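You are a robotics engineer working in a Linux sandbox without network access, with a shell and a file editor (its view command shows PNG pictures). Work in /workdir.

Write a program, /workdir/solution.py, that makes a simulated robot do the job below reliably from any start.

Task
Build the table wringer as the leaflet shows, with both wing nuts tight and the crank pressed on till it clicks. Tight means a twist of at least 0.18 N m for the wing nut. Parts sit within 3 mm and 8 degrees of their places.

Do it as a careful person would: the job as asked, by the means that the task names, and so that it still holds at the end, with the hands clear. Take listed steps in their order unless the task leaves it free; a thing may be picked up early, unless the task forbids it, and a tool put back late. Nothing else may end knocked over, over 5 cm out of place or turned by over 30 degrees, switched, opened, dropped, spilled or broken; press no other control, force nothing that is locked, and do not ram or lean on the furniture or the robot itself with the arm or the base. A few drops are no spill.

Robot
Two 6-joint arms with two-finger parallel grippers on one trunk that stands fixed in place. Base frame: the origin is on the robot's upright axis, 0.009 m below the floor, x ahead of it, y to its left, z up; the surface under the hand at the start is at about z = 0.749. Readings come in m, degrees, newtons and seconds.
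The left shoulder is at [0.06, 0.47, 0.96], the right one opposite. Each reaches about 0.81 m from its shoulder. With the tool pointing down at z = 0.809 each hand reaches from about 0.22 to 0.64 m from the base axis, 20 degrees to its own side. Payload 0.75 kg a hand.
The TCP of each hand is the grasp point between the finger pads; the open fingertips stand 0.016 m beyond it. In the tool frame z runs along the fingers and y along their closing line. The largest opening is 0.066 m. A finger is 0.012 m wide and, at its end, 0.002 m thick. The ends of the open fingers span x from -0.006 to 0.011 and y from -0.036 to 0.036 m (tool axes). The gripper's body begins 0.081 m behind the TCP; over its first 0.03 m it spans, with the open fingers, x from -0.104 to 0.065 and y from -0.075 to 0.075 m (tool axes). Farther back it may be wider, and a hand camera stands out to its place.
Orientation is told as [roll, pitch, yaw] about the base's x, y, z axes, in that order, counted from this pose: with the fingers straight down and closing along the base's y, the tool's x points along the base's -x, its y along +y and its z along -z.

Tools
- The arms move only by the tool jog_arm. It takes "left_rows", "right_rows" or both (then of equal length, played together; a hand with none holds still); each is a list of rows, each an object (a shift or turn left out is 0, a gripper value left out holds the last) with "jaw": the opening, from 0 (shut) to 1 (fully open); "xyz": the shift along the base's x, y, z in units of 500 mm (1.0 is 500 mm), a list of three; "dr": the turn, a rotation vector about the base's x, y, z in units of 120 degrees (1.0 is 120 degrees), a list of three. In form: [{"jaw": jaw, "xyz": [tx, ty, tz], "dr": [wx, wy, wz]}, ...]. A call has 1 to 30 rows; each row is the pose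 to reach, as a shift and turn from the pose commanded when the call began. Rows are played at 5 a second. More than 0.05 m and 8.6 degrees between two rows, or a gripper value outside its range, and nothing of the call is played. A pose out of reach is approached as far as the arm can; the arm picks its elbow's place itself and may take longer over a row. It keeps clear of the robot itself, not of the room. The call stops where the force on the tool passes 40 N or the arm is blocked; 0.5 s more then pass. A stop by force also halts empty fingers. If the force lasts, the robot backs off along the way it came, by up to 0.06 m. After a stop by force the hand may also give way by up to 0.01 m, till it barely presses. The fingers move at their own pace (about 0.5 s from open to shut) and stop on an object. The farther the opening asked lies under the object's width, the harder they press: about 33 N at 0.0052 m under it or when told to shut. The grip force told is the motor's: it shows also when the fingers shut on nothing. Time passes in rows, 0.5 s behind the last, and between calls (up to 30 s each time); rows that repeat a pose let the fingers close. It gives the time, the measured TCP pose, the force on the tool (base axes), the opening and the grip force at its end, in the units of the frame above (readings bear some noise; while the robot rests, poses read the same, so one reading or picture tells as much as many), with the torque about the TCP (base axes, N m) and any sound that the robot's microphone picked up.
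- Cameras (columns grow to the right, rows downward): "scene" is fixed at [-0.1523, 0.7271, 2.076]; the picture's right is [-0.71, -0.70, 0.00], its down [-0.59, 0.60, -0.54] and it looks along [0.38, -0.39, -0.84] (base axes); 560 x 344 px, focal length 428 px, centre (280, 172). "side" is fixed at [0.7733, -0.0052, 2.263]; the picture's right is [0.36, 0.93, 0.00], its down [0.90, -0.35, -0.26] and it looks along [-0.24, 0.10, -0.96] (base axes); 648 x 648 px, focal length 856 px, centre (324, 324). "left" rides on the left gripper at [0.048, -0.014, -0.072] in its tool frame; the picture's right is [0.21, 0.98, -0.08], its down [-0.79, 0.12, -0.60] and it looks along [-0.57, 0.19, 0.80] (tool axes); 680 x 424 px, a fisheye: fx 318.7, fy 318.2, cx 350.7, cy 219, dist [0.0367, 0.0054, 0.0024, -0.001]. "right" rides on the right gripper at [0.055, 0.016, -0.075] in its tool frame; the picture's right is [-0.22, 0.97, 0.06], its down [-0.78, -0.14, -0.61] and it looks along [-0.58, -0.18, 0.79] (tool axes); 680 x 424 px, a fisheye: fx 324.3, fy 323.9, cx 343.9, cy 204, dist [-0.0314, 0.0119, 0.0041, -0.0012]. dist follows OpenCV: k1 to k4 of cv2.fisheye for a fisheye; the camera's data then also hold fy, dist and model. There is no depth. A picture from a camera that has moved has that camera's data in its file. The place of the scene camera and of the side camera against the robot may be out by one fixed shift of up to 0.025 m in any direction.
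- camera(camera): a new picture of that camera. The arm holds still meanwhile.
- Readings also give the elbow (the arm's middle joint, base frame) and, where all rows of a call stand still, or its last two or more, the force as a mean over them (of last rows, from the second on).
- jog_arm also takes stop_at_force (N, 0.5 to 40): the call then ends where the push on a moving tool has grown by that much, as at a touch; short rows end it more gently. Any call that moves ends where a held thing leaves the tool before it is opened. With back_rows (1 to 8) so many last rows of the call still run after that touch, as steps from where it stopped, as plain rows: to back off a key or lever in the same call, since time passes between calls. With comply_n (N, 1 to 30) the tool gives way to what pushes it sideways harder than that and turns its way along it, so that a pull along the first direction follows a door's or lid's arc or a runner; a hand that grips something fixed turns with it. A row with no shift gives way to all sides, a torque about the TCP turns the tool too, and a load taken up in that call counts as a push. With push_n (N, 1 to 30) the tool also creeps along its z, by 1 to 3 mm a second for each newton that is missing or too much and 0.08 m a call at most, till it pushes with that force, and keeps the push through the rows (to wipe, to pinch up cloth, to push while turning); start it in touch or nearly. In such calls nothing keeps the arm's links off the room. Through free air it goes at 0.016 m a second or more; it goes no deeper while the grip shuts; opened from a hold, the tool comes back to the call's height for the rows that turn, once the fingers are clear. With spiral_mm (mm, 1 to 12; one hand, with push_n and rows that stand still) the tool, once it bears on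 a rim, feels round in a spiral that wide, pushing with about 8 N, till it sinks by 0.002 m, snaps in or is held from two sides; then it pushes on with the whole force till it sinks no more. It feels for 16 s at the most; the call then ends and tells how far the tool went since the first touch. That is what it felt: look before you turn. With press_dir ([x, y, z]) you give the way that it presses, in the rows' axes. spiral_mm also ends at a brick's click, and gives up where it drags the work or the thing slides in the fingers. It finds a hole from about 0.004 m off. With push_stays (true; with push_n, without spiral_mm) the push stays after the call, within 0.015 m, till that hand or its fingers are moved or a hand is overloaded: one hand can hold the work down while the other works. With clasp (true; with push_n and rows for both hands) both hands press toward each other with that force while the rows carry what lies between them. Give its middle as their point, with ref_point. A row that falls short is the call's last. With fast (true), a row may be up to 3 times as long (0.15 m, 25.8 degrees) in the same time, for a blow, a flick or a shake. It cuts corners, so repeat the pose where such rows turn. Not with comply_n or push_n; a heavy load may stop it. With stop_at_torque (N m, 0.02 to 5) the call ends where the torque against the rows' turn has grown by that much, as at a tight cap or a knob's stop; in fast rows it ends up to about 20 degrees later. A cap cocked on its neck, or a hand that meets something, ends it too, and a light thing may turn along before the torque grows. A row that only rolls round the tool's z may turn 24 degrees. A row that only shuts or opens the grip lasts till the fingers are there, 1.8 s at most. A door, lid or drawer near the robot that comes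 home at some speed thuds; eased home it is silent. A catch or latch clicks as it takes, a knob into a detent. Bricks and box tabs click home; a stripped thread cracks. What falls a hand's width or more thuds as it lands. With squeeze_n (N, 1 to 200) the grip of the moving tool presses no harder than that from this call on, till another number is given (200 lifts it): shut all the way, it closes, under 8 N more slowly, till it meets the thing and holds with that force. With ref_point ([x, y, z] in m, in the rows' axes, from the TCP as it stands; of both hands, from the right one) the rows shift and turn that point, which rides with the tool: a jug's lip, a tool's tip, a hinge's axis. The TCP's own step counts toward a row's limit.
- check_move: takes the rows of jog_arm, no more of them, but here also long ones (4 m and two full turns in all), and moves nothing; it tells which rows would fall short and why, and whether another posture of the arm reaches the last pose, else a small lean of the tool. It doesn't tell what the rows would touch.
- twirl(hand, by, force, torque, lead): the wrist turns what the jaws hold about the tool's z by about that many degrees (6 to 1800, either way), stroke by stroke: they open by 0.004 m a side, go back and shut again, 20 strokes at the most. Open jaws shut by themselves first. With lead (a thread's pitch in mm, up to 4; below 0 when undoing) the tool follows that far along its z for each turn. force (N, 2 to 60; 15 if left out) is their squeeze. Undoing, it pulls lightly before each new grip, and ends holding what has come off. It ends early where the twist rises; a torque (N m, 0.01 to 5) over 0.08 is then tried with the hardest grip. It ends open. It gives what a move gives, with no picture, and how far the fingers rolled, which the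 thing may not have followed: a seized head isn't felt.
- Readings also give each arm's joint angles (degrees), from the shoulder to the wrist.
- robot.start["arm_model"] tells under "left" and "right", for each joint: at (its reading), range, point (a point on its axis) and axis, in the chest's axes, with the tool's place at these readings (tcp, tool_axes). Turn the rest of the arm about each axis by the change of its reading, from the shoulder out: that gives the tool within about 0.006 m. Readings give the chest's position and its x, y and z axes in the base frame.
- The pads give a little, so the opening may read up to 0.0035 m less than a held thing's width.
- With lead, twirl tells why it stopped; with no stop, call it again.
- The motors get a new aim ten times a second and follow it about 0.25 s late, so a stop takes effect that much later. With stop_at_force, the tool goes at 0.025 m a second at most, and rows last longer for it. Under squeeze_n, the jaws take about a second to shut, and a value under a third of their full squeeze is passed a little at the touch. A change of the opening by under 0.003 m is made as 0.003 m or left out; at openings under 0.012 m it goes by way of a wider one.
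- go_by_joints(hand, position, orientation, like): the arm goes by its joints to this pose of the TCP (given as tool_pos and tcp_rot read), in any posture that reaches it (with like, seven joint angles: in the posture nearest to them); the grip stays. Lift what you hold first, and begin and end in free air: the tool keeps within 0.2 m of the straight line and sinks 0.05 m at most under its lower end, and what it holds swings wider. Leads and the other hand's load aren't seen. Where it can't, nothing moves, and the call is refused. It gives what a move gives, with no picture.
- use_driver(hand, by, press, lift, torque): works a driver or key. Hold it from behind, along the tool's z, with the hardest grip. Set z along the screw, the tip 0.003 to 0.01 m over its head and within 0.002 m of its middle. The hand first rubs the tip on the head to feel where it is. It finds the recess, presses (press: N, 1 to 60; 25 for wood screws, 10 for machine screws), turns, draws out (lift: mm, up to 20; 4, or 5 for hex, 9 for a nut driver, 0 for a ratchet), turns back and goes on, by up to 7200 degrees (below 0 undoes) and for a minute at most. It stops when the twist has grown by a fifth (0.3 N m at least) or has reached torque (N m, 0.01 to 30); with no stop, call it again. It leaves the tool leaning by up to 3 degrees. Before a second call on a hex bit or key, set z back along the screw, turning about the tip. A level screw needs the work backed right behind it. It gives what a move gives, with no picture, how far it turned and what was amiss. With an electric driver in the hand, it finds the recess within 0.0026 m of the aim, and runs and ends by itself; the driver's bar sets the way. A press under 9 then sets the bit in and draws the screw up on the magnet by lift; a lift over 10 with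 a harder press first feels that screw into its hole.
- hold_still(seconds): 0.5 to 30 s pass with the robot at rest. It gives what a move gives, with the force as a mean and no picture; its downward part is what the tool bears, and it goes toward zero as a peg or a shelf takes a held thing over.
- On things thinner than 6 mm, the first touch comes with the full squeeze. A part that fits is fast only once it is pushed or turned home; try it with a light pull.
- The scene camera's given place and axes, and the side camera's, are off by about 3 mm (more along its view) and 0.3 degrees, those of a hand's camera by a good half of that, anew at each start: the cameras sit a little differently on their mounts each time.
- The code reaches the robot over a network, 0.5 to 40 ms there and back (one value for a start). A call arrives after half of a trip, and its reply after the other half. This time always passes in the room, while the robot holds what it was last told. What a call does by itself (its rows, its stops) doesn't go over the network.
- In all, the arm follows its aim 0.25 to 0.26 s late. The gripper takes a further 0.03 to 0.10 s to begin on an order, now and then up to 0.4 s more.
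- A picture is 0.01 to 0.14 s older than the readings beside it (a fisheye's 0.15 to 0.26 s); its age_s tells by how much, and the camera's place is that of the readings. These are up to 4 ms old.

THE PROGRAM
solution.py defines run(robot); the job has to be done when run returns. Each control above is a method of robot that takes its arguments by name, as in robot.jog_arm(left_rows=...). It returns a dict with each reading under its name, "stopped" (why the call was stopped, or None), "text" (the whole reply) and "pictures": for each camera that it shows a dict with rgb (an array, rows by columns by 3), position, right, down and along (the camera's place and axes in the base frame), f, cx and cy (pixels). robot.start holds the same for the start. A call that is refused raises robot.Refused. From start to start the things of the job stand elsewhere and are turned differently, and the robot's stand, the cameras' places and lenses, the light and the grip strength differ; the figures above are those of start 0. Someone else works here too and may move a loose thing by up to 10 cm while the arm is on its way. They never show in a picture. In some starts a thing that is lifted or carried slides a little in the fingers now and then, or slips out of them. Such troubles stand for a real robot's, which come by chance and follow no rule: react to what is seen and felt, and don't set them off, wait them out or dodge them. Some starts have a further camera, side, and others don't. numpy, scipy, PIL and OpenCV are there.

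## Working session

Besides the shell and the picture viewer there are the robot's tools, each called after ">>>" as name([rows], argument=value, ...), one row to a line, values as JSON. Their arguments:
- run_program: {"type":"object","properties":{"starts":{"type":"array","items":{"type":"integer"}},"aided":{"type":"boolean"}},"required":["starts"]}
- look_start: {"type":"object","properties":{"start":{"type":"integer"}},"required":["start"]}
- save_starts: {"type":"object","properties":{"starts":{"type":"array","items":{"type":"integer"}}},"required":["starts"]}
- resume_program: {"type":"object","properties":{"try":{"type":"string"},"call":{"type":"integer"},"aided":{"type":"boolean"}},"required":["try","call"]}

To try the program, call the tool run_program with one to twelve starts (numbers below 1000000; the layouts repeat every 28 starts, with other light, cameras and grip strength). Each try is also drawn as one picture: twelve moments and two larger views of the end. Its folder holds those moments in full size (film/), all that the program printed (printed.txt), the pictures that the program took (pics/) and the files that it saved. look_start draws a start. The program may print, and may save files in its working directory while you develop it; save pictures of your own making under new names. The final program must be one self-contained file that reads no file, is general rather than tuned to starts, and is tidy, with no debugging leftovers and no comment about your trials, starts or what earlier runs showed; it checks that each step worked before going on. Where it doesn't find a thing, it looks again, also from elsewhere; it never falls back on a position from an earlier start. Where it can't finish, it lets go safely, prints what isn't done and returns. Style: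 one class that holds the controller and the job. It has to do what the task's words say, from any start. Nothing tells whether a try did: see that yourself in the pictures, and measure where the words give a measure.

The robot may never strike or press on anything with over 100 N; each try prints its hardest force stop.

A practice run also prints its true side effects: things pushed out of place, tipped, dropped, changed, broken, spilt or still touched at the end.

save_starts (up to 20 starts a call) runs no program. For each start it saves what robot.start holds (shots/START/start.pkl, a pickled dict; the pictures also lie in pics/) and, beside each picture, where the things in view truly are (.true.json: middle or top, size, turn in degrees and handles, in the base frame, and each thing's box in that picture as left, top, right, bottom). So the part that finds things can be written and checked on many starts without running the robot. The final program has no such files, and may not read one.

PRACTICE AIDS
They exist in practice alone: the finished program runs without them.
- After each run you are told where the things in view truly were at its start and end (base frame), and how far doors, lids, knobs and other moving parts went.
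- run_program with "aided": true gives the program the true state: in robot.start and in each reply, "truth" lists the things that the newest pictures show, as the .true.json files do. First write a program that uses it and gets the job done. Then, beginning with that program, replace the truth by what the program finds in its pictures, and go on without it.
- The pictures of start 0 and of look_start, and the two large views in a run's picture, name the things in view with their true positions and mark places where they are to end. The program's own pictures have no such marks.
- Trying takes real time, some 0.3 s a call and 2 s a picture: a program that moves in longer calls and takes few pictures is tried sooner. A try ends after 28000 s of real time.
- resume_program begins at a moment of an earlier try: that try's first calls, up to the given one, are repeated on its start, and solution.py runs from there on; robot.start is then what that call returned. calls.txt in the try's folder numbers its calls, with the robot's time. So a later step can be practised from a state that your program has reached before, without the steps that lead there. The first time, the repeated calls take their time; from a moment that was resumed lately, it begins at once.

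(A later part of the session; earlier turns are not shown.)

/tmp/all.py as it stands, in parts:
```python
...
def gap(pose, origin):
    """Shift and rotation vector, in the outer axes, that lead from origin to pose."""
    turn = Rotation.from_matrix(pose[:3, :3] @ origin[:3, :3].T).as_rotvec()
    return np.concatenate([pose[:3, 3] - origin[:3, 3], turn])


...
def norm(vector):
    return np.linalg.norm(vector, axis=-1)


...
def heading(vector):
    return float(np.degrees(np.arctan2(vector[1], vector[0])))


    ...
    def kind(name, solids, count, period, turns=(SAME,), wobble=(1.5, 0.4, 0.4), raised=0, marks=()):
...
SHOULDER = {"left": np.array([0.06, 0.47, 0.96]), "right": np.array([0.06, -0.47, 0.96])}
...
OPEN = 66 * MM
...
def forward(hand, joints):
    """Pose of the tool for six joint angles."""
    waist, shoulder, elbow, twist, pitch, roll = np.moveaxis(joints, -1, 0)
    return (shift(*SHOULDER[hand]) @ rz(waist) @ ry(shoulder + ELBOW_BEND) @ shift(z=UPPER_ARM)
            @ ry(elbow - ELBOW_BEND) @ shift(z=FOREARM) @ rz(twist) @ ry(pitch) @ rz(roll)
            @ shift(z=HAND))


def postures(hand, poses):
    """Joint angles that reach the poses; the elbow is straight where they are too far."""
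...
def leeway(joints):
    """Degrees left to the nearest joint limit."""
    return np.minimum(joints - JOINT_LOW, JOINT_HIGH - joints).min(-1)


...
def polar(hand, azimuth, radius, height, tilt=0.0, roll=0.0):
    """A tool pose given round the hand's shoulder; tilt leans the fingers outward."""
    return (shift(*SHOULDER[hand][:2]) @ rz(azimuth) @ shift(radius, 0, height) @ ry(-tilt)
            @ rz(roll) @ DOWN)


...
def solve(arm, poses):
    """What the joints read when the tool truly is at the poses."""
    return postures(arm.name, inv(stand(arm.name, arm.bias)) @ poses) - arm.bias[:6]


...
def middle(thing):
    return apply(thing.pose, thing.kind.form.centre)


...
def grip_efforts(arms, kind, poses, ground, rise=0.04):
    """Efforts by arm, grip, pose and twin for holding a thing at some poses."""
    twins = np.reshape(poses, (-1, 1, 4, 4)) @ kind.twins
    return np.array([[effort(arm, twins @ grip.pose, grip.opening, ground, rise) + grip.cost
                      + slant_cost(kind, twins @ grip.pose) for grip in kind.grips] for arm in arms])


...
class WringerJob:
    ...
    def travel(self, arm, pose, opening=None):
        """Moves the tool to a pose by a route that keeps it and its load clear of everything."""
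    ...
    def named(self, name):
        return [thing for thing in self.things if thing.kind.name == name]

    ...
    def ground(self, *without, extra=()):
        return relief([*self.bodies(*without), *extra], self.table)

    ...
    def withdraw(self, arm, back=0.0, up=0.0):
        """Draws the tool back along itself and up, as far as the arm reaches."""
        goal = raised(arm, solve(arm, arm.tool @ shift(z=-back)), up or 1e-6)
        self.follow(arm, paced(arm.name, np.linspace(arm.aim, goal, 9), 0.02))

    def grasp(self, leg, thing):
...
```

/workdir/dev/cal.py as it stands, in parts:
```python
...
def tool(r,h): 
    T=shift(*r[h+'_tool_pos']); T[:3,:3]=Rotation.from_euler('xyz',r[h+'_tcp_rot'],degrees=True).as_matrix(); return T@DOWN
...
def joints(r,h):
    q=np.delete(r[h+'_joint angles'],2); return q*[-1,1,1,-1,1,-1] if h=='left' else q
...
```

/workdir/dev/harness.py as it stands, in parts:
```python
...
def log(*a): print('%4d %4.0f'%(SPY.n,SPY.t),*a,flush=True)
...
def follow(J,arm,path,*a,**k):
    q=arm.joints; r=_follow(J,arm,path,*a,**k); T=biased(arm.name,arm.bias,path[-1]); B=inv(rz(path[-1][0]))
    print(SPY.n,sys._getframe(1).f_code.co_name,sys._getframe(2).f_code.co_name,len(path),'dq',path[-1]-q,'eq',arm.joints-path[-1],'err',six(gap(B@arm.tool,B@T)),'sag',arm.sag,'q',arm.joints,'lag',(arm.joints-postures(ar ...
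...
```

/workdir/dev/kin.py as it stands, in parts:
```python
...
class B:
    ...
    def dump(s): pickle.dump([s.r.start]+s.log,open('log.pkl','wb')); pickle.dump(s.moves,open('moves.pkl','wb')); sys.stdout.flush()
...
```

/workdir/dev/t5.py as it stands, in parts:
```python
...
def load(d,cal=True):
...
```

```bash
cd /workdir/dev && cat > x9.py <<'E'
RESUME=['/workdir/runs/043_start37/ck_plac_70.pkl','/workdir/runs/043_start28/ck_crea1_262.pkl','/workdir/runs/043_start35/ck_crea1_220.pkl']
def main(J):
    arm=J.arms['left']; t=J.named('cream roller')[0]; D=[]
    def say(w):
        q=arm.joints; D.append((w,bool(arm.load),q,postures('left',arm.command),J.reply['left_ft_force'],J.reply['left_moment'])); pickle.dump(D,open('d.pkl','wb'))
        log(w,'q',q,'r%.3f z%.3f'%(norm((arm.tool[:3,3]-SHOULDER['left'])[:2]),arm.tool[2,3]),'lag',(q-postures('left',arm.command))[[1,2,4]],'F',J.reply['left_ft_force'],J.reply['left_moment'])
    def go(q,n=6): J.follow(arm,np.vstack([np.linspace(arm.aim,q,n+1)[1:],[q]*4]),free=False)
    az=heading(middle(t)-SHOULDER['left'])
    for r in (0.33,0.45,0.57):
        J.travel(arm,polar('left',az,r,0.92),OPEN); q=arm.aim.copy()
        for j in (0,1,2,3,4):
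            for d in (-4,4): q[j]+=d; go(q); say('j%d %d'%(j,d))
    for _ in range(3):
        e=grip_efforts([arm],t.kind,t.pose,J.ground(t))[0,:,0]; g,w=np.unravel_index(e.argmin(),e.shape)
        try: J.grasp(Record(arm=arm,grip=t.kind.grips[g],twin=t.kind.twins[w]),t); break
        except Setback as s: log(s)
    J.withdraw(arm,up=0.12); roll=np.clip(np.round(arm.joints[5]/180)*180,-160,160)
    for lean,z in ((0,.88),(30,.88),(-20,.88),(0,1.0)):
        for r in np.arange(0.42,0.7,0.0125):
            q=postures('left',polar('left',az,r,z,lean)); q[5]=roll
            if leeway(q)<3: break
            go(q,14 if r<.425 else 5); say('down'); before=arm.joints[1]; q[1]-=3; go(q,4); say('up')
            if arm.joints[1]>before-.3:
                log('STUCK',lean,z,r)
                q[1]=before-2.5
                for i in range(30):
                    if q[4]<115: q[4]+=3
                    else: q[2]+=2
                    go(q,2); say('curl')
                    if arm.joints[1]<before-.3: break
                break
    go(np.r_[az,10,95,0,75,roll],20)
E
./mk dev/harness.py dev/x9.py
```

```text
(no output)
```

>>> resume_program(try="043_start37", call=70, aided=true)

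```text
start 37: the program ran to its end; ended at 504 s after 180 calls; force stops 0; side effects: wringer drive is still touched; picture: runs/045_start37/film.png
truly, at the start (base frame, m): green wringer frame middle [0.53, -0.019, 0.858], turned -72.0 degrees; white drip pan middle [0.511, 0.291, 0.758], turned 62.0 degrees; wooden bearing block middle [0.292, -0.316, 0.759], turned 88.0 degrees; wooden bearing block middle [0.339, 0.52, 0.759], turned -94.0 degrees; brass pressure block middle [0.322, -0.403, 0.773], turned -134.0 degrees; brass pressure block middle [0.626, -0.267, 0.773], turned -107.0 degrees; red rubber buffer middle [0.231, 0.563, 0.758], turned -106.0 degrees; red rubber buffer middle [0.306, -0.167, 0.758], turned 141.0 degrees; cream drive roller middle [0.369, 0.101, 0.776], turned 5.0 degrees; grey top roller middle [0.292, 0.108, 0.776], turned -175.0 degrees; green top bar middle [0.458, 0.445, 0.756], turned 15.0 degrees; wing nut middle [0.306, -0.109, 0.756], turned -177.0 degrees; wing nut middle [0.34, -0.202, 0.756], turned -73.0 degrees; green wringer crank middle [0.487, -0.282, 0.762], turned 11.0 degrees; wooden roller rest middle [0.331, 0.111, 0.763], turned -85.0 degrees
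truly, at the end (base frame, m): green wringer frame middle [0.53, -0.019, 0.858], turned -72.0 degrees; white drip pan middle [0.511, 0.291, 0.758], turned 62.0 degrees; wooden bearing block middle [0.292, -0.316, 0.759], turned 88.0 degrees; wooden bearing block middle [0.339, 0.52, 0.759], turned -94.0 degrees; brass pressure block middle [0.322, -0.403, 0.773], turned -134.0 degrees; brass pressure block middle [0.626, -0.267, 0.773], turned -107.0 degrees; red rubber buffer middle [0.231, 0.563, 0.758], turned -106.0 degrees; red rubber buffer middle [0.306, -0.167, 0.758], turned 141.0 degrees; cream drive roller middle [0.328, 0.166, 0.972], turned -45.0 degrees; grey top roller middle [0.291, 0.108, 0.776], turned -175.0 degrees; green top bar middle [0.458, 0.445, 0.756], turned 15.0 degrees; wing nut middle [0.306, -0.109, 0.756], turned -177.0 degrees; wing nut middle [0.34, -0.202, 0.756], turned -73.0 degrees; green wringer crank middle [0.487, -0.282, 0.762], turned 11.0 degrees; wooden roller rest middle [0.331, 0.111, 0.763], turned -85.0 degrees
```

>>> resume_program(try="043_start35", call=220, aided=true)

```text
start 35: the program ran to its end; ended at 705 s after 172 calls; force stops 0; side effects: wringer drive is still touched; picture: runs/046_start35/film.png
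truly, at the start (base frame, m): green wringer frame middle [0.493, 0.04, 0.829], turned 76.0 degrees; white drip pan middle [0.461, 0.312, 0.741], turned -5.0 degrees; wooden bearing block middle [0.554, -0.193, 0.742], turned -88.0 degrees; wooden bearing block middle [0.613, -0.34, 0.742], turned 148.0 degrees; brass pressure block middle [0.623, 0.118, 0.754], turned 114.0 degrees; brass pressure block middle [0.471, -0.398, 0.754], turned 109.0 degrees; red rubber buffer middle [0.29, -0.162, 0.742], turned -115.0 degrees; red rubber buffer middle [0.332, -0.279, 0.742], turned -126.0 degrees; cream drive roller middle [0.354, 0.014, 0.757], turned -4.0 degrees; grey top roller middle [0.288, 0.03, 0.757], turned 176.0 degrees; green top bar middle [0.535, 0.562, 0.739], turned 96.0 degrees; wing nut middle [0.283, 0.271, 0.739], turned -143.0 degrees; wing nut middle [0.387, 0.212, 0.739], turned -38.0 degrees; green wringer crank middle [0.458, -0.238, 0.745], turned -18.0 degrees; wooden roller rest middle [0.323, 0.028, 0.746], turned -94.0 degrees
truly, at the end (base frame, m): green wringer frame middle [0.496, 0.377, 0.829], turned 78.0 degrees; white drip pan middle [0.496, 0.378, 0.749], turned 77.0 degrees; wooden bearing block middle [0.469, 0.253, 0.798], turned 77.0 degrees; wooden bearing block middle [0.523, 0.5, 0.798], turned -102.0 degrees; brass pressure block middle [0.623, 0.118, 0.754], turned 114.0 degrees; brass pressure block middle [0.471, -0.398, 0.754], turned 109.0 degrees; red rubber buffer middle [0.29, -0.162, 0.742], turned -115.0 degrees; red rubber buffer middle [0.332, -0.279, 0.742], turned -126.0 degrees; cream drive roller middle [0.284, 0.125, 0.954], turned 72.0 degrees; grey top roller middle [0.286, 0.031, 0.757], turned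 176.0 degrees; green top bar middle [0.439, 0.701, 0.739], turned 167.0 degrees; wing nut middle [0.283, 0.271, 0.739], turned -143.0 degrees; wing nut middle [0.386, 0.214, 0.739], turned -22.0 degrees; green wringer crank middle [0.458, -0.238, 0.745], turned -18.0 degrees; wooden roller rest middle [0.321, 0.028, 0.746], turned -94.0 degrees
```

```bash
cd /workdir/dev && python - <<'E'
from lib import *
for r in ('045_start37','046_start35'):
    D=pickle.load(open('/workdir/runs/%s/d.pkl'%r,'rb')); print(r)
    for i,(w,l,q,c,F,M) in enumerate(D):
        if l and w!='down':
            T=forward('left',q); mv=q[1]-D[i-1][2][1]; nxt=D[i+1][0] if i+1<len(D) else ''; nn=D[i+3][0] if i+3<len(D) else 'curl'
            if w=='up' and (mv>-2 or nn=='curl' or norm(D[i+1][2]-q)>15) or w=='curl' and nxt!='curl': print(w,q[[1,2,4]],'r%.3f z%.3f'%(norm((T[:3,3]-SHOULDER['left'])[:2]),T[2,3]),'moved %.1f'%mv,'lag',(q-c)[[1,2,4]],F)
E
grep -h "STOP\|STUCK" ../runs/04[56]*/out.txt | cut -c1-100
```

```text
045_start37
up [32.53 72.32 72.56] r0.511 z0.905 moved -2.0 lag [3.21 0.77 0.28] [4.3, -3.8, -9.9]
up [35.37 67.45 74.68] r0.524 z0.904 moved -2.1 lag [3.44 0.58 0.34] [3.5, -4.3, -9.4]
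up [39.92 62.85 76.63] r0.533 z0.886 moved -0.1 lag [5.18 1.07 0.02] [9.4, -11.6, -11.9]
curl [ 38.44  62.77 112.19] r0.418 z0.933 moved -1.5 lag [ 3.19  0.67 -0.48] [1.6, -1.4, -10.2]
up [ 13.38 110.45  23.97] r0.483 z0.902 moved -1.9 lag [2.98 1.2  0.48] [1.6, -0.7, -10.8]
up [27.87 86.9  33.53] r0.570 z0.902 moved -1.8 lag [3.47 1.14 0.55] [1.5, -1.7, -10.1]
up [31.87 82.87 35.26] r0.581 z0.885 moved -0.1 lag [5.28 0.99 0.6 ] [7.4, -8.9, -12.9]
curl [31.55 82.68 43.56] r0.557 z0.877 moved -0.2 lag [ 4.52  0.59 -0.15] [9.5, -10.9, -11.8]
up [32.03 75.64 89.33] r0.437 z0.901 moved -1.9 lag [ 3.22  0.76 -0.12] [1.9, -2.3, -10.6]
up [37.23 66.46 93.42] r0.462 z0.901 moved -1.9 lag [ 3.29  0.85 -0.17] [2.7, -2.6, -9.8]
up [39.99 61.52 95.7 ] r0.473 z0.901 moved -1.8 lag [ 3.2   1.13 -0.27] [2.9, -3.9, -9.2]
up [43.25 54.98 98.67] r0.488 z0.904 moved -2.1 lag [3.35 0.39 0.02] [6.3, -7.5, -7.6]
up [ 48.49  48.62 101.79] r0.497 z0.888 moved -0.1 lag [5.07 0.67 0.03] [6.0, -6.1, -12.0]
curl [ 46.63  70.78 115.89] r0.365 z0.865 moved -2.4 lag [ 2.8   0.06 -0.75] [6.2, -7.1, -9.9]
up [22.72 65.7  89.08] r0.479 z1.022 moved -1.8 lag [3.21 0.93 0.22] [2.3, -2.1, -9.6]
up [25.65 61.03 90.83] r0.492 z1.023 moved -1.6 lag [3.16 1.1  0.1 ] [3.0, -3.0, -10.2]
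up [28.93 55.49 92.88] r0.505 z1.024 moved -2.0 lag [3.24 0.92 0.01] [4.1, -5.1, -8.0]
up [32.38 49.12 95.5 ] r0.518 z1.026 moved -1.9 lag [3.15 0.63 0.08] [8.3, -10.6, -3.4]
up [38.13 42.18 98.68] r0.531 z1.010 moved -0.2 lag [4.81 0.95 0.11] [6.6, -9.2, -9.3]
curl [ 36.2   81.85 115.85] r0.329 z0.908 moved -3.0 lag [ 2.6  -0.15 -0.59] [3.8, -5.4, -10.0]
046_start35
up [27.47 80.54 68.89] r0.487 z0.907 moved -1.9 lag [2.74 0.87 0.06] [1.7, -2.1, -7.7]
up [30.06 76.37 70.7 ] r0.500 z0.906 moved -1.7 lag [2.95 0.82 0.11] [1.1, -0.8, -7.2]
up [38.21 61.96 76.82] r0.538 z0.906 moved -1.6 lag [3.21 0.55 0.  ] [3.7, -4.9, -6.8]
up [49.47 41.63 86.46] r0.575 z0.904 moved -0.9 lag [ 4.03 -0.3   0.6 ] [1.7, -3.0, -7.2]
up [55.32 33.94 89.66] r0.584 z0.886 moved 0.1 lag [ 4.73  1.91 -0.96] [15.4, -25.4, -6.9]
curl [ 53.98  32.31 111.65] r0.516 z0.918 moved -1.1 lag [ 3.3  -0.01 -0.02] [4.7, -8.1, -5.1]
up [25.39 90.15 31.99] r0.560 z0.908 moved -1.7 lag [2.84 1.06 0.39] [0.9, -0.6, -9.2]
up [37.23 69.67 41.09] r0.622 z0.906 moved -1.9 lag [3.2  1.14 0.41] [1.2, -2.4, -8.2]
up [39.93 64.63 43.5 ] r0.634 z0.907 moved -1.4 lag [3.22 1.04 0.55] [0.9, -2.2, -8.6]
up [44.56 59.54 45.39] r0.645 z0.887 moved 0.1 lag [ 4.95  1.38 -0.08] [11.9, -20.1, -10.1]
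curl [42.82 59.2  96.17] r0.479 z0.887 moved -1.7 lag [ 2.81  0.72 -0.35] [1.3, -1.9, -8.1]
up [31.91 75.11 89.44] r0.439 z0.904 moved -1.8 lag [ 2.83  0.61 -0.21] [2.3, -4.4, -6.9]
up [37.21 66.12 93.57] r0.463 z0.903 moved -1.9 lag [ 2.99  0.89 -0.22] [0.8, -1.0, -8.1]
up [ 50.88  40.32 105.6 ] r0.513 z0.906 moved -1.2 lag [ 2.99  0.78 -0.19] [0.7, -0.7, -7.3]
up [ 56.67  29.59 110.67] r0.525 z0.904 moved -1.5 lag [ 3.03  1.22 -0.55] [1.4, -1.2, -7.4]
up [19.64 69.9  87.27] r0.468 z1.026 moved -1.8 lag [ 2.66  1.06 -0.14] [0.9, -1.9, -7.2]
up [28.79 54.94 93.26] r0.505 z1.028 moved -1.4 lag [2.83 0.75 0.18] [2.8, -4.1, -6.5]
up [32.57 49.1  95.55] r0.518 z1.025 moved -1.3 lag [ 3.06  0.99 -0.08] [1.7, -1.6, -6.9]
up [36.73 41.43 98.91] r0.531 z1.027 moved -1.8 lag [3.13 0.57 0.13] [6.0, -6.3, -3.6]
up [ 42.13  31.14 103.5 ] r0.544 z1.029 moved -1.2 lag [ 3.31 -0.17  0.39] [5.9, -9.4, -2.9]
 130  254 STUCK 0 0.88 0.5325000000000001
 170  340 STUCK 30 0.88 0.5825000000000001
 187  378 STUCK -20 0.88 0.49500000000000005
 223  453 STUCK 0 1.0 0.5325000000000001
 289  479 STUCK 0 0.88 0.5825000000000001
 334  578 STUCK 30 0.88 0.6450000000000002
```

```bash
cd /workdir/dev && python - <<'E'
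from lib import *
X=[];Y=[];L=[];Q=[]
for r in ('045_start37','046_start35'):
    D=pickle.load(open('/workdir/runs/%s/d.pkl'%r,'rb'))
    for i,(w,l,q,c,F,M) in enumerate(D):
        P=forward('left',q+np.vstack([np.zeros(6),np.eye(6)/100])); Jc=np.array([gap(p,P[0]) for p in P[1:]])/np.radians(.01)
        X.append(np.radians(q-c)); Y.append(np.r_[F,M]); L.append(l); Q.append(Jc)
X,Y,L,Q=map(np.array,(X,Y,L,Q)); tau=np.einsum('nij,nj->ni',Q,Y)
for j in range(6):
    for m in (~L,L&(X[:,1]<.06),L&(X[:,1]>.06)):
        A=np.c_[X[m,j],np.ones(m.sum())]; k=np.linalg.lstsq(A,tau[m,j],rcond=None)[0]; print(j,k,'rms %.2f'%np.std(tau[m,j]-A@k),'sd lag %.2f'%np.degrees(X[m,j].std()),end=' | ')
    print()
from scipy.optimize import least_squares
def pred(p):
    t=X*p[:6]+p[6:12]; W=np.diag([1,1,1,p[13],p[13],p[13]])
    return np.array([W@np.linalg.solve((J@W).T@(J@W)+p[12]**2*np.eye(6),(J@W).T@a) for J,a in zip(Q,t)])
r=least_squares(lambda p:((pred(p)-Y)*[1,1,1,8,8,8]).ravel(),np.r_[70,100,100,50,50,8,np.zeros(6),.02,1],loss='soft_l1'); print(r.x,np.std(pred(r.x)-Y,0),np.std(Y,0))
E
grep -h "withdraw advance" ../runs/043_start{0,35}/moves.txt | cut -c1-260 | awk '{print}' | sed 's/dq.*sag/sag/' | head -40
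```

```text
0 [-19.92  -0.  ] rms 0.25 sd lag 0.11 | 0 [ 7.73 -0.01] rms 0.24 sd lag 0.06 | 0 [-23.26  -0.  ] rms 0.27 sd lag 0.06 | 
1 [26.72 -0.36] rms 0.63 sd lag 0.51 | 1 [16.42  2.97] rms 0.82 sd lag 1.10 | 1 [-2.9   4.38] rms 0.87 sd lag 0.38 | 
2 [-47.73   0.12] rms 1.16 sd lag 0.42 | 2 [134.72  -0.37] rms 1.16 sd lag 0.48 | 2 [52.65 -2.19] rms 1.48 sd lag 0.58 | 
3 [5.57 0.  ] rms 0.10 sd lag 0.12 | 3 [-3.31 -0.01] rms 0.10 sd lag 0.19 | 3 [-11.8   -0.03] rms 0.11 sd lag 0.08 | 
4 [116.07  -0.33] rms 0.71 sd lag 0.29 | 4 [-24.56   0.28] rms 1.29 sd lag 0.40 | 4 [158.5  -2.6] rms 0.82 sd lag 0.38 | 
5 [2.2 0. ] rms 0.02 sd lag 0.17 | 5 [ 1.74 -0.  ] rms 0.02 sd lag 0.24 | 5 [ 6.04 -0.  ] rms 0.03 sd lag 0.22 | 
[ 69.94 102.44  99.39  49.09  45.19   6.82  -0.02  -2.1   -0.15  -0.07  -1.68   0.08   0.    -0.  ] [4.18 5.3  3.9  0.11 0.08 0.03] [6.09 7.85 3.98 0.09 0.07 0.02]
54 withdraw advance 4 sag [ 0.1  0.6  0.7  0.1  0.  -0.1] q [-15.1  14.3 133.5 -66.7  18.7 -81.7] lag [ 2.6 12.8  3.  -1.8 -1.9  1.1] left True
69 withdraw advance 4 sag [-0.1  1.3  0.2  0.1  0.1 -0.2] q [ 20.4  23.6 109.3  -1.6  47.7   5.1] lag [ 1.1 22.9  6.1 -0.6 -0.4  0. ] left True
83 withdraw advance 4 sag [ 0.   1.4  0.2 -0.4  0.1  0.4] q [-12.9  36.   86.9  14.   49.2 118.9] lag [-0.1 23.7  5.2 -3.2 -0.2  3.4] left True
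128 withdraw advance 4 sag [-0.1  0.4  0.1  0.2 -0.  -0. ] q [-23.   13.1 131.4 -11.7  63.9 -13.2] lag [-0.2 10.1  5.   0.4 -2.6  1. ] left True
168 withdraw advance 4 sag [ 0.   1.6  0.4 -0.1 -0.1 -0.3] q [  25.5   51.1   57.4   -1.6   71.8 -133.2] lag [ 0.6 28.8  4.8  0.7 -2.1 -1.3] left True
196 withdraw advance 4 sag [-0.1  1.2  0.9  0.2 -0.  -0.2] q [ -5.   23.5 105.6  -4.2  52.7  38.3] lag [-0.7 16.9 11.4  1.4 -5.   0.4] left True
226 withdraw advance 4 sag [ 0.   0.6 -0.4 -0.5  0.6  0.5] q [ 36.6  22.  117.9  23.8  62.5  29.7] lag [-0.2 12.4 -7.9 -3.8  3.9  4.1] right True
243 withdraw advance 4 sag [-0.3  1.3  0.4  0.4  0.  -0.1] q [-41.5  44.3  72.4 -17.5  59.2  74.3] lag [-3.1 23.7  5.8  2.5 -1.7  0.6] left True
268 withdraw advance 4 sag [ 0.2  1.7 -1.4 -1.4  1.   1.6] q [ 21.6  31.5 100.   41.4  42.5  82. ] lag [  1.7  23.8  -9.6 -12.5   8.   15.5] right True
284 withdraw advance 4 sag [-0.1  1.5  0.2 -0.1  0.   0.1] q [ -46.9   48.2   62.1   -2.1   70.  -117.7] lag [-1.5 23.7  6.7 -0.4 -2.8  2.3] left True
303 withdraw advance 4 sag [-0.   1.7  0.4 -0.3 -0.1  0.1] q [ -53.9   36.7   84.6   10.    70.7 -139.5] lag [-0.3 27.7  8.6 -1.8 -2.6  0.1] left True
318 withdraw advance 4 sag [ 0.1  1.8  0.3  0.4 -0.   0. ] q [ 16.8  32.3  95.3 -25.3  58.3  65.7] lag [ 1.3 29.2  7.3  3.6 -2.4  0.6] left True
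359 withdraw advance 4 sag [ 0.1  1.4  0.6 -0.1 -0.1  0.3] q [ -51.7   29.2   97.8  -12.5   63.9 -135.7] lag [ 1.5 26.4  7.1 -1.1 -2.   3. ] left True
383 withdraw advance 4 sag [ 0.   1.6  0.8 -0.4 -0.1  0. ] q [-65.5  61.9  40.5   5.7  49.7 165.1] lag [-0.2 27.2 13.4 -1.6 -2.7 -0.9] left True
404 withdraw advance 4 sag [-0.3  1.4 -0.3  0.1  0.4 -0.4] q [ 60.2  23.6 105.5 -11.5  38.2  38.6] lag [-2.5 22.3  0.8  0.6  2.3 -4.1] right True
420 withdraw advance 4 sag [-0.   1.3  0.3 -0.1  0.1  0.2] q [ -57.8   31.5   91.4   -1.1   57.8 -131.1] lag [-0.7 21.2  8.5 -3.2 -1.7  3.8] left True
443 withdraw advance 4 sag [ 0.1  0.9  0.7 -0.1 -0.1 -0. ] q [ 18.4  25.7 101.8  -1.1  52.5   3.2] lag [ 0.3 14.7 13.2 -2.7 -4.4  1.9] left True
468 withdraw advance 4 sag [-0.2  1.7 -1.2 -0.1  1.5 -0.1] q [ 43.9  38.1  82.8  10.8  45.1 140.5] lag [ -1.5  27.3 -10.9   2.2  14.1  -4. ] right True
485 withdraw advance 4 sag [-0.1  1.5  0.1  0.1  0.1 -0.2] q [ -61.7   44.6   69.5  -14.5   56.2 -127.7] lag [-0.6 23.9  6.1  0.5 -1.6 -0.9] left True
507 withdraw advance 4 sag [-0.   1.1  0.8  0.1 -0.5 -0. ] q [-20.6  33.3  56.7  -1.   89.7 111.1] lag [-0.5 18.3 12.7 -1.2 -7.1  1.2] left True
530 withdraw advance 4 sag [-0.1  1.4  0.7 -0.2 -0.3  0.1] q [  31.    27.5  102.3   -0.8   50.9 -129.9] lag [-0.6 21.3 14.5 -4.  -5.5  2.7] left True
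553 withdraw advance 4 sag [ 0.1  0.9  0.7  0.2 -0.2 -0. ] q [ 43.2  32.5  90.8  -7.5  60.  128.3] lag [-0.6 17.9 10.3 -0.1 -2.8  1.2] left True
665 withdraw advance 4 sag [-0.2  0.9 -0.8 -0.8  0.8  1. ] q [  22.8   22.1  122.7   54.6   47.8 -131.1] lag [ -1.9  15.7 -12.9  -6.5   6.2   9.2] right T
682 withdraw advance 4 sag [-0.2  1.6  0.1  0.1  0.1 -0.4] q [-56.1  39.4  76.1   0.2  60.8  22.7] lag [-0.7 24.7  0.2  1.9  1.7 -4. ] left True
796 withdraw advance 4 sag [-0.   1.8 -0.2 -0.5  0.8  0.5] q [ 28.   43.2  76.3  21.5  36.1 -68.9] lag [ 0.3 26.  -1.4 -3.6  6.6  3.3] right True
811 withdraw advance 4 sag [-0.1  1.4  0.6 -0.2 -0.5  0. ] q [-60.1  42.   77.8 -13.4  87.4 129.3] lag [-0.3 20.5 10.4 -0.5 -8.2  2.3] left True
885 withdraw advance 4 sag [ 0.2  1.1  0.7 -0.3 -0.6  0.7] q [ 31.9  15.1 124.7 -21.4  50.  -64. ] lag [ 2.4 17.3 11.7 -5.6 -8.4  8.9] left True
899 withdraw advance 4 sag [ 0.2  1.1  0.5 -0.1 -0.5 -0.2] q [  57.5   26.1  108.3   10.9   71.5 -139.2] lag [ 2.9 18.7  8.2  0.7 -8.9 -6. ] left True
988 withdraw advance 4 sag [-0.   0.8  0.7 -0.2 -0.4  0.1] q [  26.7   24.3  111.4   17.2   66.4 -126.1] lag [ 0.6 16.  11.8 -1.6 -6.9 -1.6] left True
60 withdraw advance 4 sag [-0.   1.4  0.7  0.2 -0.2 -0.1] q [11.3 38.5 85.8 -1.3 55.5 93. ] lag [-1.5 24.5 10.7  3.5 -2.2 -2.4] left True
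76 withdraw advance 4 sag [-0.   1.2  0.5  0.1 -0.2 -0.2] q [-14.5  37.4  87.6  -4.5  69.2  -9. ] lag [ 0.4 20.9  8.5 -1.5 -4.2 -1.4] left True
128 withdraw advance 4 sag [ 0.   1.2  0.2 -0.2 -0.4 -0.2] q [ -13.5   19.   121.9   13.9   47.9 -141.3] lag [ 1.6 18.9  6.1  0.4 -6.6 -3.3] left True
155 withdraw advance 4 sag [-0.   1.3  0.3 -0.1 -0.1 -0.1] q [  8.8  46.8  70.2  14.3  52.9 125.3] lag [-0.9 23.   6.2  0.9 -4.5 -1.8] right True
171 withdraw advance 4 sag [ 0.1  1.5  0.4  0.  -0.2  0. ] q [-52.2  55.3  51.8  -7.3  56.9  20.3] lag [ 1.8 22.9  7.5 -2.1 -3.7  2.9] left True
191 withdraw advance 4 sag [0.1 1.3 0.4 0.  0.  0.1] q [  32.    44.6   74.4   -8.8   47.7 -143.6] lag [ 2.3 22.8  5.9  0.4 -0.5  0.9] right True
209 withdraw advance 4 sag [ 0.   1.6  0.3  0.1  0.1 -0.1] q [-51.4  54.9  54.9  -7.5  55.4  20.2] lag [-0.3 25.4  1.5 -0.7 -1.7  0.9] left True
230 withdraw advance 4 sag [ 0.2  2.   0.1  0.3  0.5 -0. ] q [-53.2  39.8  83.1 -14.5  46.4  47. ] lag [ 2.  31.1  7.3  1.8  3.1  0.2] left True
271 withdraw advance 4 sag [-0.1  1.6  0.5  0.6  0.1 -0.2] q [-55.   38.   88.  -26.6  53.1  49.6] lag [-0.7 25.7  3.5  3.6 -2.7 -0.1] left True
292 withdraw advance 4 sag [-0.   1.1  0.5 -0.   0.1  0.2] q [  9.9  27.  103.1   0.1  49.   -9.3] lag [-1.8 19.1  9.9  0.9 -2.2  1.2] right True
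309 withdraw advance 4 sag [-0.1  1.9 -0.1  0.1  0.2 -0.3] q [-63.5  43.   71.6  -2.2  64.1 -20.4] lag [-2.7 29.7  0.3  2.8  2.8 -1.5] left True
```

```bash
cd /workdir/dev && grep -n "def cast" -A22 ../src/b_shape.py | head -50; cat ../src/f_tow.py; grep "pull\|SETBACK\|STOP" ../runs/043_start37/out.txt | cut -c1-150 | sed 's/the readings are.*//; s/ frame / /' | head -48
```

```text
69:def cast(form, eye, directions):
70-    """Distance to, and paint of, the first solid that each ray from eye meets."""
71-    distance, paint = np.full(len(directions), np.inf), np.zeros(len(directions), int)
72-    offset = form.centre - eye
73-    near = np.flatnonzero(offset @ offset - (directions @ offset) ** 2 < form.radius ** 2)
74-    if len(near):
75-        slope = (directions[near] @ form.planes[:, :3].T + 1e-12).astype(np.float32)
76-        t = -(form.planes[:, :3] @ eye + form.planes[:, 3]).astype(np.float32) / slope
77-        enter = np.maximum.reduceat(np.where(slope < 0, t, 0), form.starts, 1)
78-        leave = np.minimum.reduceat(np.where(slope > 0, t, np.inf), form.starts, 1)
79-        enter[enter >= leave] = np.inf
80-        distance[near], paint[near] = enter.min(1), form.paints[enter.argmin(1)]
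81-    return distance, np.where(np.isfinite(distance), paint, 0)
82-
83-
84:def cast_all(bodies, directions):
85-    """As cast, from a camera, for (shape, pose in the camera's frame) pairs."""
86-    distance, paint = np.full(len(directions), np.inf), np.zeros(len(directions), int)
87-    for form, pose in bodies:
88-        far, colour = cast(form, inv(pose)[:3, 3], directions @ pose[:3, :3])
89-        paint, distance = np.where(far < distance, colour, paint), np.minimum(far, distance)
90-    return distance, paint
91-
92-
93-def contour(form, eye):
94-    """Points and tangents of the sharp edges and of the round solids' outlines seen from eye."""
95-    points, tangents = [form.points], [form.tangents]
96-    centre, axis, radius, slope = np.split(form.rims, [3, 6, 7], 1)
97-    height = ((eye - centre) * axis).sum(1, keepdims=True)
98-    across = eye - centre - height * axis
99-    cosine = (radius + slope * height) / (norm(across)[:, None] + 1e-9)
100-    exists = np.abs(cosine[:, 0]) < 0.95
101-    sine = np.sqrt(np.clip(1 - cosine ** 2, 0, 1))
102-    for side in (1, -1):
103-        out = unit(across) * cosine + side * np.cross(axis, unit(across)) * sine
104-        points.append((centre + radius * out)[exists])
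105-        tangents.append(unit(axis + slope * out)[exists])
106-    return np.vstack(points), np.vstack(tangents)


# ---------------------------------------------------------------- towing the frame

GYRATION = 0.168   # how far from its middle the frame's friction acts, at the nominal scale


def towed(pose, post, targets, scale, steps=10):
    """The poses that the frame slides through while one post is pulled straight to each target."""
    yaw = np.full(len(targets), heading(pose[:3, 0]))
    start, poses = apply(pose, post)[:2], []
    stride = (targets - start) / steps
    for i in range(1, steps + 1):
        for _ in range(3):
            lever = rz(yaw)[:, :2, :2] @ post[:2]
            twist = lever[:, 0] * stride[:, 1] - lever[:, 1] * stride[:, 0]
            yaw = yaw + np.degrees(twist / ((GYRATION * scale) ** 2 + post[:2] @ post[:2])) / 3
        poses.append(shift(*(start + i * stride).T, pose[2, 3]) @ rz(yaw) @ shift(*-post[:2]))
    return np.stack(poses, 1)


def remoteness(poses, scale, rollers):
    """How ill the frame's poses suit the left arm's upright hand, and the way to the rollers."""
    posts = apply_each(poses, np.array([(end * CHEEK, y, 0) for end in SIDES for y in (0, STUD)])
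                       * scale * MM)[..., :2]
    out = posts - SHOULDER["left"][:2]
    bearing = np.degrees(np.arctan2(out[..., 1], out[..., 0])).min(-1)
    beside = norm(posts[..., None, :] - rollers[:, :2]).min((-1, -2))
    excess = [(norm(out).max(-1) - 0.512) / 0.011, (0.29 - norm(out).min(-1)) / 0.015,
              (-42 - bearing) / 6, (0.15 - beside) / 0.015]
    return np.square(np.maximum(excess, 0)).sum(0)


def plan_tow(arm, frame, kinds, scale, fixed, loose, plot, rollers):
    """Pulls that bring the frame into easy reach: for each, the post and the poses passed."""
    base = frame.kind.form.high
    rim = np.array([(x * base[0], y * base[1], 0) for x in np.linspace(-1, 1, 17)
                    for y in np.linspace(-1, 1, 9) if max(abs(x), abs(y)) == 1])
    strides = np.array([rz(way)[:2, 0] * length for way in range(0, 360, 15)
                        for length in (0.03, 0.06, 0.1, 0.15, 0.2, 0.26, 0.33)])
    cranks = (short_of("crank", seat_of("crank", 1, scale), 0.007) @ turns_at_seat("crank")[:, None]
              @ np.array([grip.pose for grip in kinds["crank"].grips if not grip.cost])).reshape(-1, 4, 4)
    alone = relief([(frame.kind.form, shift(0.6, 0, 0.7)),
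                    (kinds["bar"].form, shift(0.6, 0, 0.72) @ seat_of("bar", 1, scale))], 0.7)
    cranks = cranks[headroom(alone, apply_each(shift(0.6, 0, 0.7) @ cranks, PALM))[:, 3] > 0.01]
    cranks, clamps = cranks[cranks[:, 2, 2] < -0.4], clamp_paths(scale)[:, [0, -1]]

    def final_cost(pose):
        return (remoteness(pose, scale, rollers)
                + min(20, effort(arm, pose @ cranks, 0.04, fixed, 0).min())
                + min(40, effort(arm, pose @ clamps, OPEN, fixed, 0).max(1).min()) / 2)

    def pulls(pose, end):
        post = np.array([end * CHEEK, 0, 0]) * scale * MM
        paths = towed(pose, post, apply(pose, post)[:2] + strides, scale)
        points = apply_each(paths, rim)
        free = (headroom(fixed, points) > -2 * MM).sum(-1)
        free_now = (headroom(fixed, apply(pose, rim)) > -2 * MM).sum()
        squeeze = np.array([9, 4, 1.5, 0.5, 0.15, 0, 0])
        cost = (np.maximum(squeeze[free] - squeeze[free_now] * 0.6 ** np.arange(10), 0).sum(1)
                + 3 + 6 * norm(strides) + 2.5 * (headroom(loose, points)[..., 3] < -2 * MM).mean(1)
                + np.where(within(points, plot, 0.01).all((1, 2)), 0, np.inf))
        out = apply_each(paths, post[None])[:, :, 0, :2] - SHOULDER[arm.name][:2]
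        arm_of_force = np.abs((out[..., ::-1] * [1, -1] * unit(strides)[:, None]).sum(-1))
        cost += 12 * np.maximum(arm_of_force * norm(out) / 0.49 ** 2 - 1, 0).max(1)
        grips = rz(90 - 90 * end) @ np.array([grip.pose for grip in frame.kind.grips])
        room = np.minimum(leeway(solve(arm, paths[:, 3::3, None] @ grips)).min(1),
                          leeway(solve(arm, pose @ grips))).max(1)
        return paths, cost + np.where(room > 0, 4 * np.exp(-np.maximum(room, 0) / 6), np.inf)

    beam = [Record(pose=frame.pose, cost=0.0, pulls=[])]
    best = final_cost(frame.pose), []
    for _ in range(4):
        options = []
        for node, end in ((node, end) for node in beam for end in SIDES):
            paths, costs = pulls(node.pose, end)
            hope = node.cost + costs + 2 * np.sqrt(remoteness(paths[:, -1], scale, rollers))
            options += [Record(pose=paths[i, -1], cost=node.cost + costs[i], hope=hope[i],
                               pulls=[*node.pulls, Record(end=end, poses=paths[i])])
                        for i in np.flatnonzero(node.cost + costs < best[0])]
        beam = []
        for node in sorted(options, key=lambda node: node.hope)[:400]:
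            apart = [norm(apply(node.pose - other.pose, rim[::8])).max() for other in beam]
            if len(beam) < 24 and min(apart, default=1) > 0.045:
                beam.append(node)
            if node.cost + remoteness(node.pose, scale, rollers) < best[0]:
                best = min(best, (node.cost + final_cost(node.pose), node.pulls), key=lambda b: b[0])
    return best
 119  191   pull 334 F[ 0.  7. 11.] read[14.9, -26.0, -8.9] w22 [ -4.2 -17.1   0.4  -2.   -1.5   0.1] 
 120  192   pull 326 F[-3.8 11.7 11. ] read[12.5, -26.1, -9.0] w22 [ -6.7 -15.7   0.6  -2.   -1.    1. ] 
 121  193   pull 317 F[-6.9 16.8 11. ] read[10.4, -26.9, -7.1] w22 [ -8.1 -14.5   0.4  -1.6  -0.4   1.1] 
 122  195   pull 307 F[-8.4 21.5 11. ] read[5.5, -24.4, -5.9] w22 [ -9.5 -10.8   0.3  -1.1  -0.    1.2] 
 123  196   pull 293 F[-5.5 21.6 13. ] read[4.8, -24.1, -7.4] w22 [-7.6 -7.2  0.1 -0.9 -0.   1.1] 
 124  198   pull 276 F[-1.9 19.1 15. ] read[5.5, -25.2, -11.4] w22 [ -5.8 -10.4   0.2  -1.3  -0.5   0.5] 
 125  199   pull 261 F[-1.9 19.3 17. ] read[4.3, -23.8, -12.8] w22 [-3.5 -8.9  0.6 -1.1 -0.4  0.5] 
 126  200   pull 245 F[-3.1 20.2 17. ] read[6.4, -25.5, -11.5] w21 [-3.3 -8.   0.7 -1.  -0.4  0.4] 
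 127  202   STOP jog_arm stopped in row 4 (left hand): the arm was blocked; the commanded pose is now the measured one
 127  202   pull 229 F[-3.7 20.8 17. ] read[-2.5, 2.8, -2.2] w21 [-4.4 -9.5  1.3 -1.1 -0.5  0.4] 
 128  204   STOP jog_arm stopped in row 7 (left hand): the arm was blocked; the commanded pose is now the measured one
 128  204   pull 213 F[-3.5 20.9 17. ] read[-2.7, 3.9, -1.1] w21 [ -5.1 -16.1   1.1  -1.1  -0.4   0.7] 
 129  206   STOP jog_arm stopped in row 7 (left hand): the arm was blocked; the commanded pose is now the measured one
 129  206   pull 205 F[-4.9 21.8 17. ] read[-2.8, 2.4, -1.9] w21 [ -5.7 -17.2   1.5  -1.2  -0.2   0.9] 
 130  209   STOP jog_arm stopped in row 7 (left hand): the arm was blocked; the commanded pose is now the measured one
 130  209   pull 197 F[-5.6 22.3 17. ] read[-2.0, 1.2, -1.3] w21 [ -6.6 -16.8   1.4  -1.3  -0.4   1.1] 
 134  213   pulled [ -13.5 -190.7    0.     0.     0.    -2.6] 
 178  278   pull 204 F[ 3.5  6.1 11. ] read[-4.1, -11.4, -15.7] w22 [ -5.2 -16.4   1.2  -1.3  -0.1   0.3] 
 179  279   pull 196 F[ 1.9 10.8 11. ] read[-3.1, -18.9, -3.1] w22 [ -8.  -22.8   0.9  -1.7  -0.2   1. ] 
 180  281   STOP jog_arm stopped in row 4 (left hand): the arm was blocked; the commanded pose is now the measured one
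 180  281   pull 195 F[ 1.1 16.8 11. ] read[-0.5, 0.0, -3.1] w22 [ -9.3 -24.3   1.1  -1.7  -0.2   1.9] 
 181  283   STOP jog_arm stopped in row 7 (left hand): the arm was blocked; the commanded pose is now the measured one
 181  283   pull 196 F[ 1.2 18.5 13. ] read[0.5, 1.0, -2.3] w21 [ -2.6 -12.6   3.4  -1.1  -0.2   1. ] 
 182  285   STOP jog_arm stopped in row 7 (left hand): the arm was blocked; the commanded pose is now the measured one
 182  285   pull 184 F[-1.5 19.6 15. ] read[0.5, 0.5, -3.3] w22 [ -8.7 -23.5   3.3  -1.5   0.    1.1] 
 183  287   STOP jog_arm stopped in row 7 (left hand): the arm was blocked; the commanded pose is now the measured one
 183  287   pull 184 F[-0.5 18.9 17. ] read[1.7, 0.3, -2.1] w22 [ -4.  -17.5   4.6  -1.6  -0.4   0.9] 
 187  292   pulled [ -60.1 -154.5    0.     0.     0.     9.7] 
 208  322   pull 330 F[ 0.  7. 11.] read[14.0, -22.2, -12.9] w22 [ -0.2 -24.1   0.4  -1.7  -0.5  -0.6] 
 209  324   pull 330 F[-4.5 11.  11. ] read[10.2, -21.7, -10.6] w22 [ -2.9 -20.1   0.2  -1.7   0.    0.4] 
 210  325   pull 325 F[-8.2 15.7 11. ] read[11.5, -25.7, -8.4] w22 [ -5.4 -17.1   0.2  -1.6   0.4   0.7] 
 211  326   STOP jog_arm stopped in row 4 (left hand): the arm was blocked; the commanded pose is now the measured one
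 211  326   pull 318 F[-8.4 20.1 11. ] read[-2.6, 1.2, -2.1] w22 [ -6.5 -23.1   0.6  -1.6   0.3   1.7] 
 212  328   STOP jog_arm stopped in row 7 (left hand): the arm was blocked; the commanded pose is now the measured one
 212  328   pull 316 F[-8.  22.6 13. ] read[-3.1, 2.3, -0.5] w22 [ -7.1 -21.    0.3  -1.5   0.5   1.3] 
 213  330   STOP jog_arm stopped in row 7 (left hand): the arm was blocked; the commanded pose is now the measured one
 213  330   pull 312 F[-5.4 21.8 15. ] read[-3.2, 1.5, 0.0] w22 [ -7.1 -21.8   0.3  -1.6   0.1   1.3] 
 214  333   STOP jog_arm stopped in row 8 (left hand): the arm was blocked; the commanded pose is now the measured one
 214  333   pull 310 F[-3.6 21.1 17. ] read[-0.9, 1.7, -2.4] w22 [ -4.7 -16.5   0.9  -1.3   0.2   0.9] 
 218  337   pulled [  -7.3 -301.4    0.     0.     0.    -1. ] 
 242  376   pull 330 F[-0.  7. 11.] read[15.8, -20.3, -12.7] w22 [ -0.8 -23.1   0.4  -1.5  -0.9  -0.3] 
 243  378   pull 328 F[-4.3 11.2 11. ] read[12.4, -22.4, -9.3] w22 [ -3.2 -20.9   0.3  -1.7  -0.7   0.5] 
 244  379   pull 325 F[-7.5 16.3 11. ] read[8.5, -25.6, -9.7] w22 [ -5.4 -17.9   0.2  -1.3  -0.3   0.6] 
 245  380   STOP jog_arm stopped in row 4 (left hand): the arm was blocked; the commanded pose is now the measured one
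 245  380   pull 318 F[-6.7 20.7 11. ] read[-4.5, 2.7, -0.2] w22 [ -6.1 -22.8   0.4  -1.3  -0.2   1.5] 
 246  382   STOP jog_arm stopped in row 8 (left hand): the arm was blocked; the commanded pose is now the measured one
 246  382   pull 316 F[-5.3 22.1 13. ] read[-2.7, 1.0, -0.5] w22 [ -6.4 -21.3   0.5  -1.5   0.1   1. ] 
 247  385   STOP jog_arm stopped in row 8 (left hand): the arm was blocked; the commanded pose is now the measured one
```

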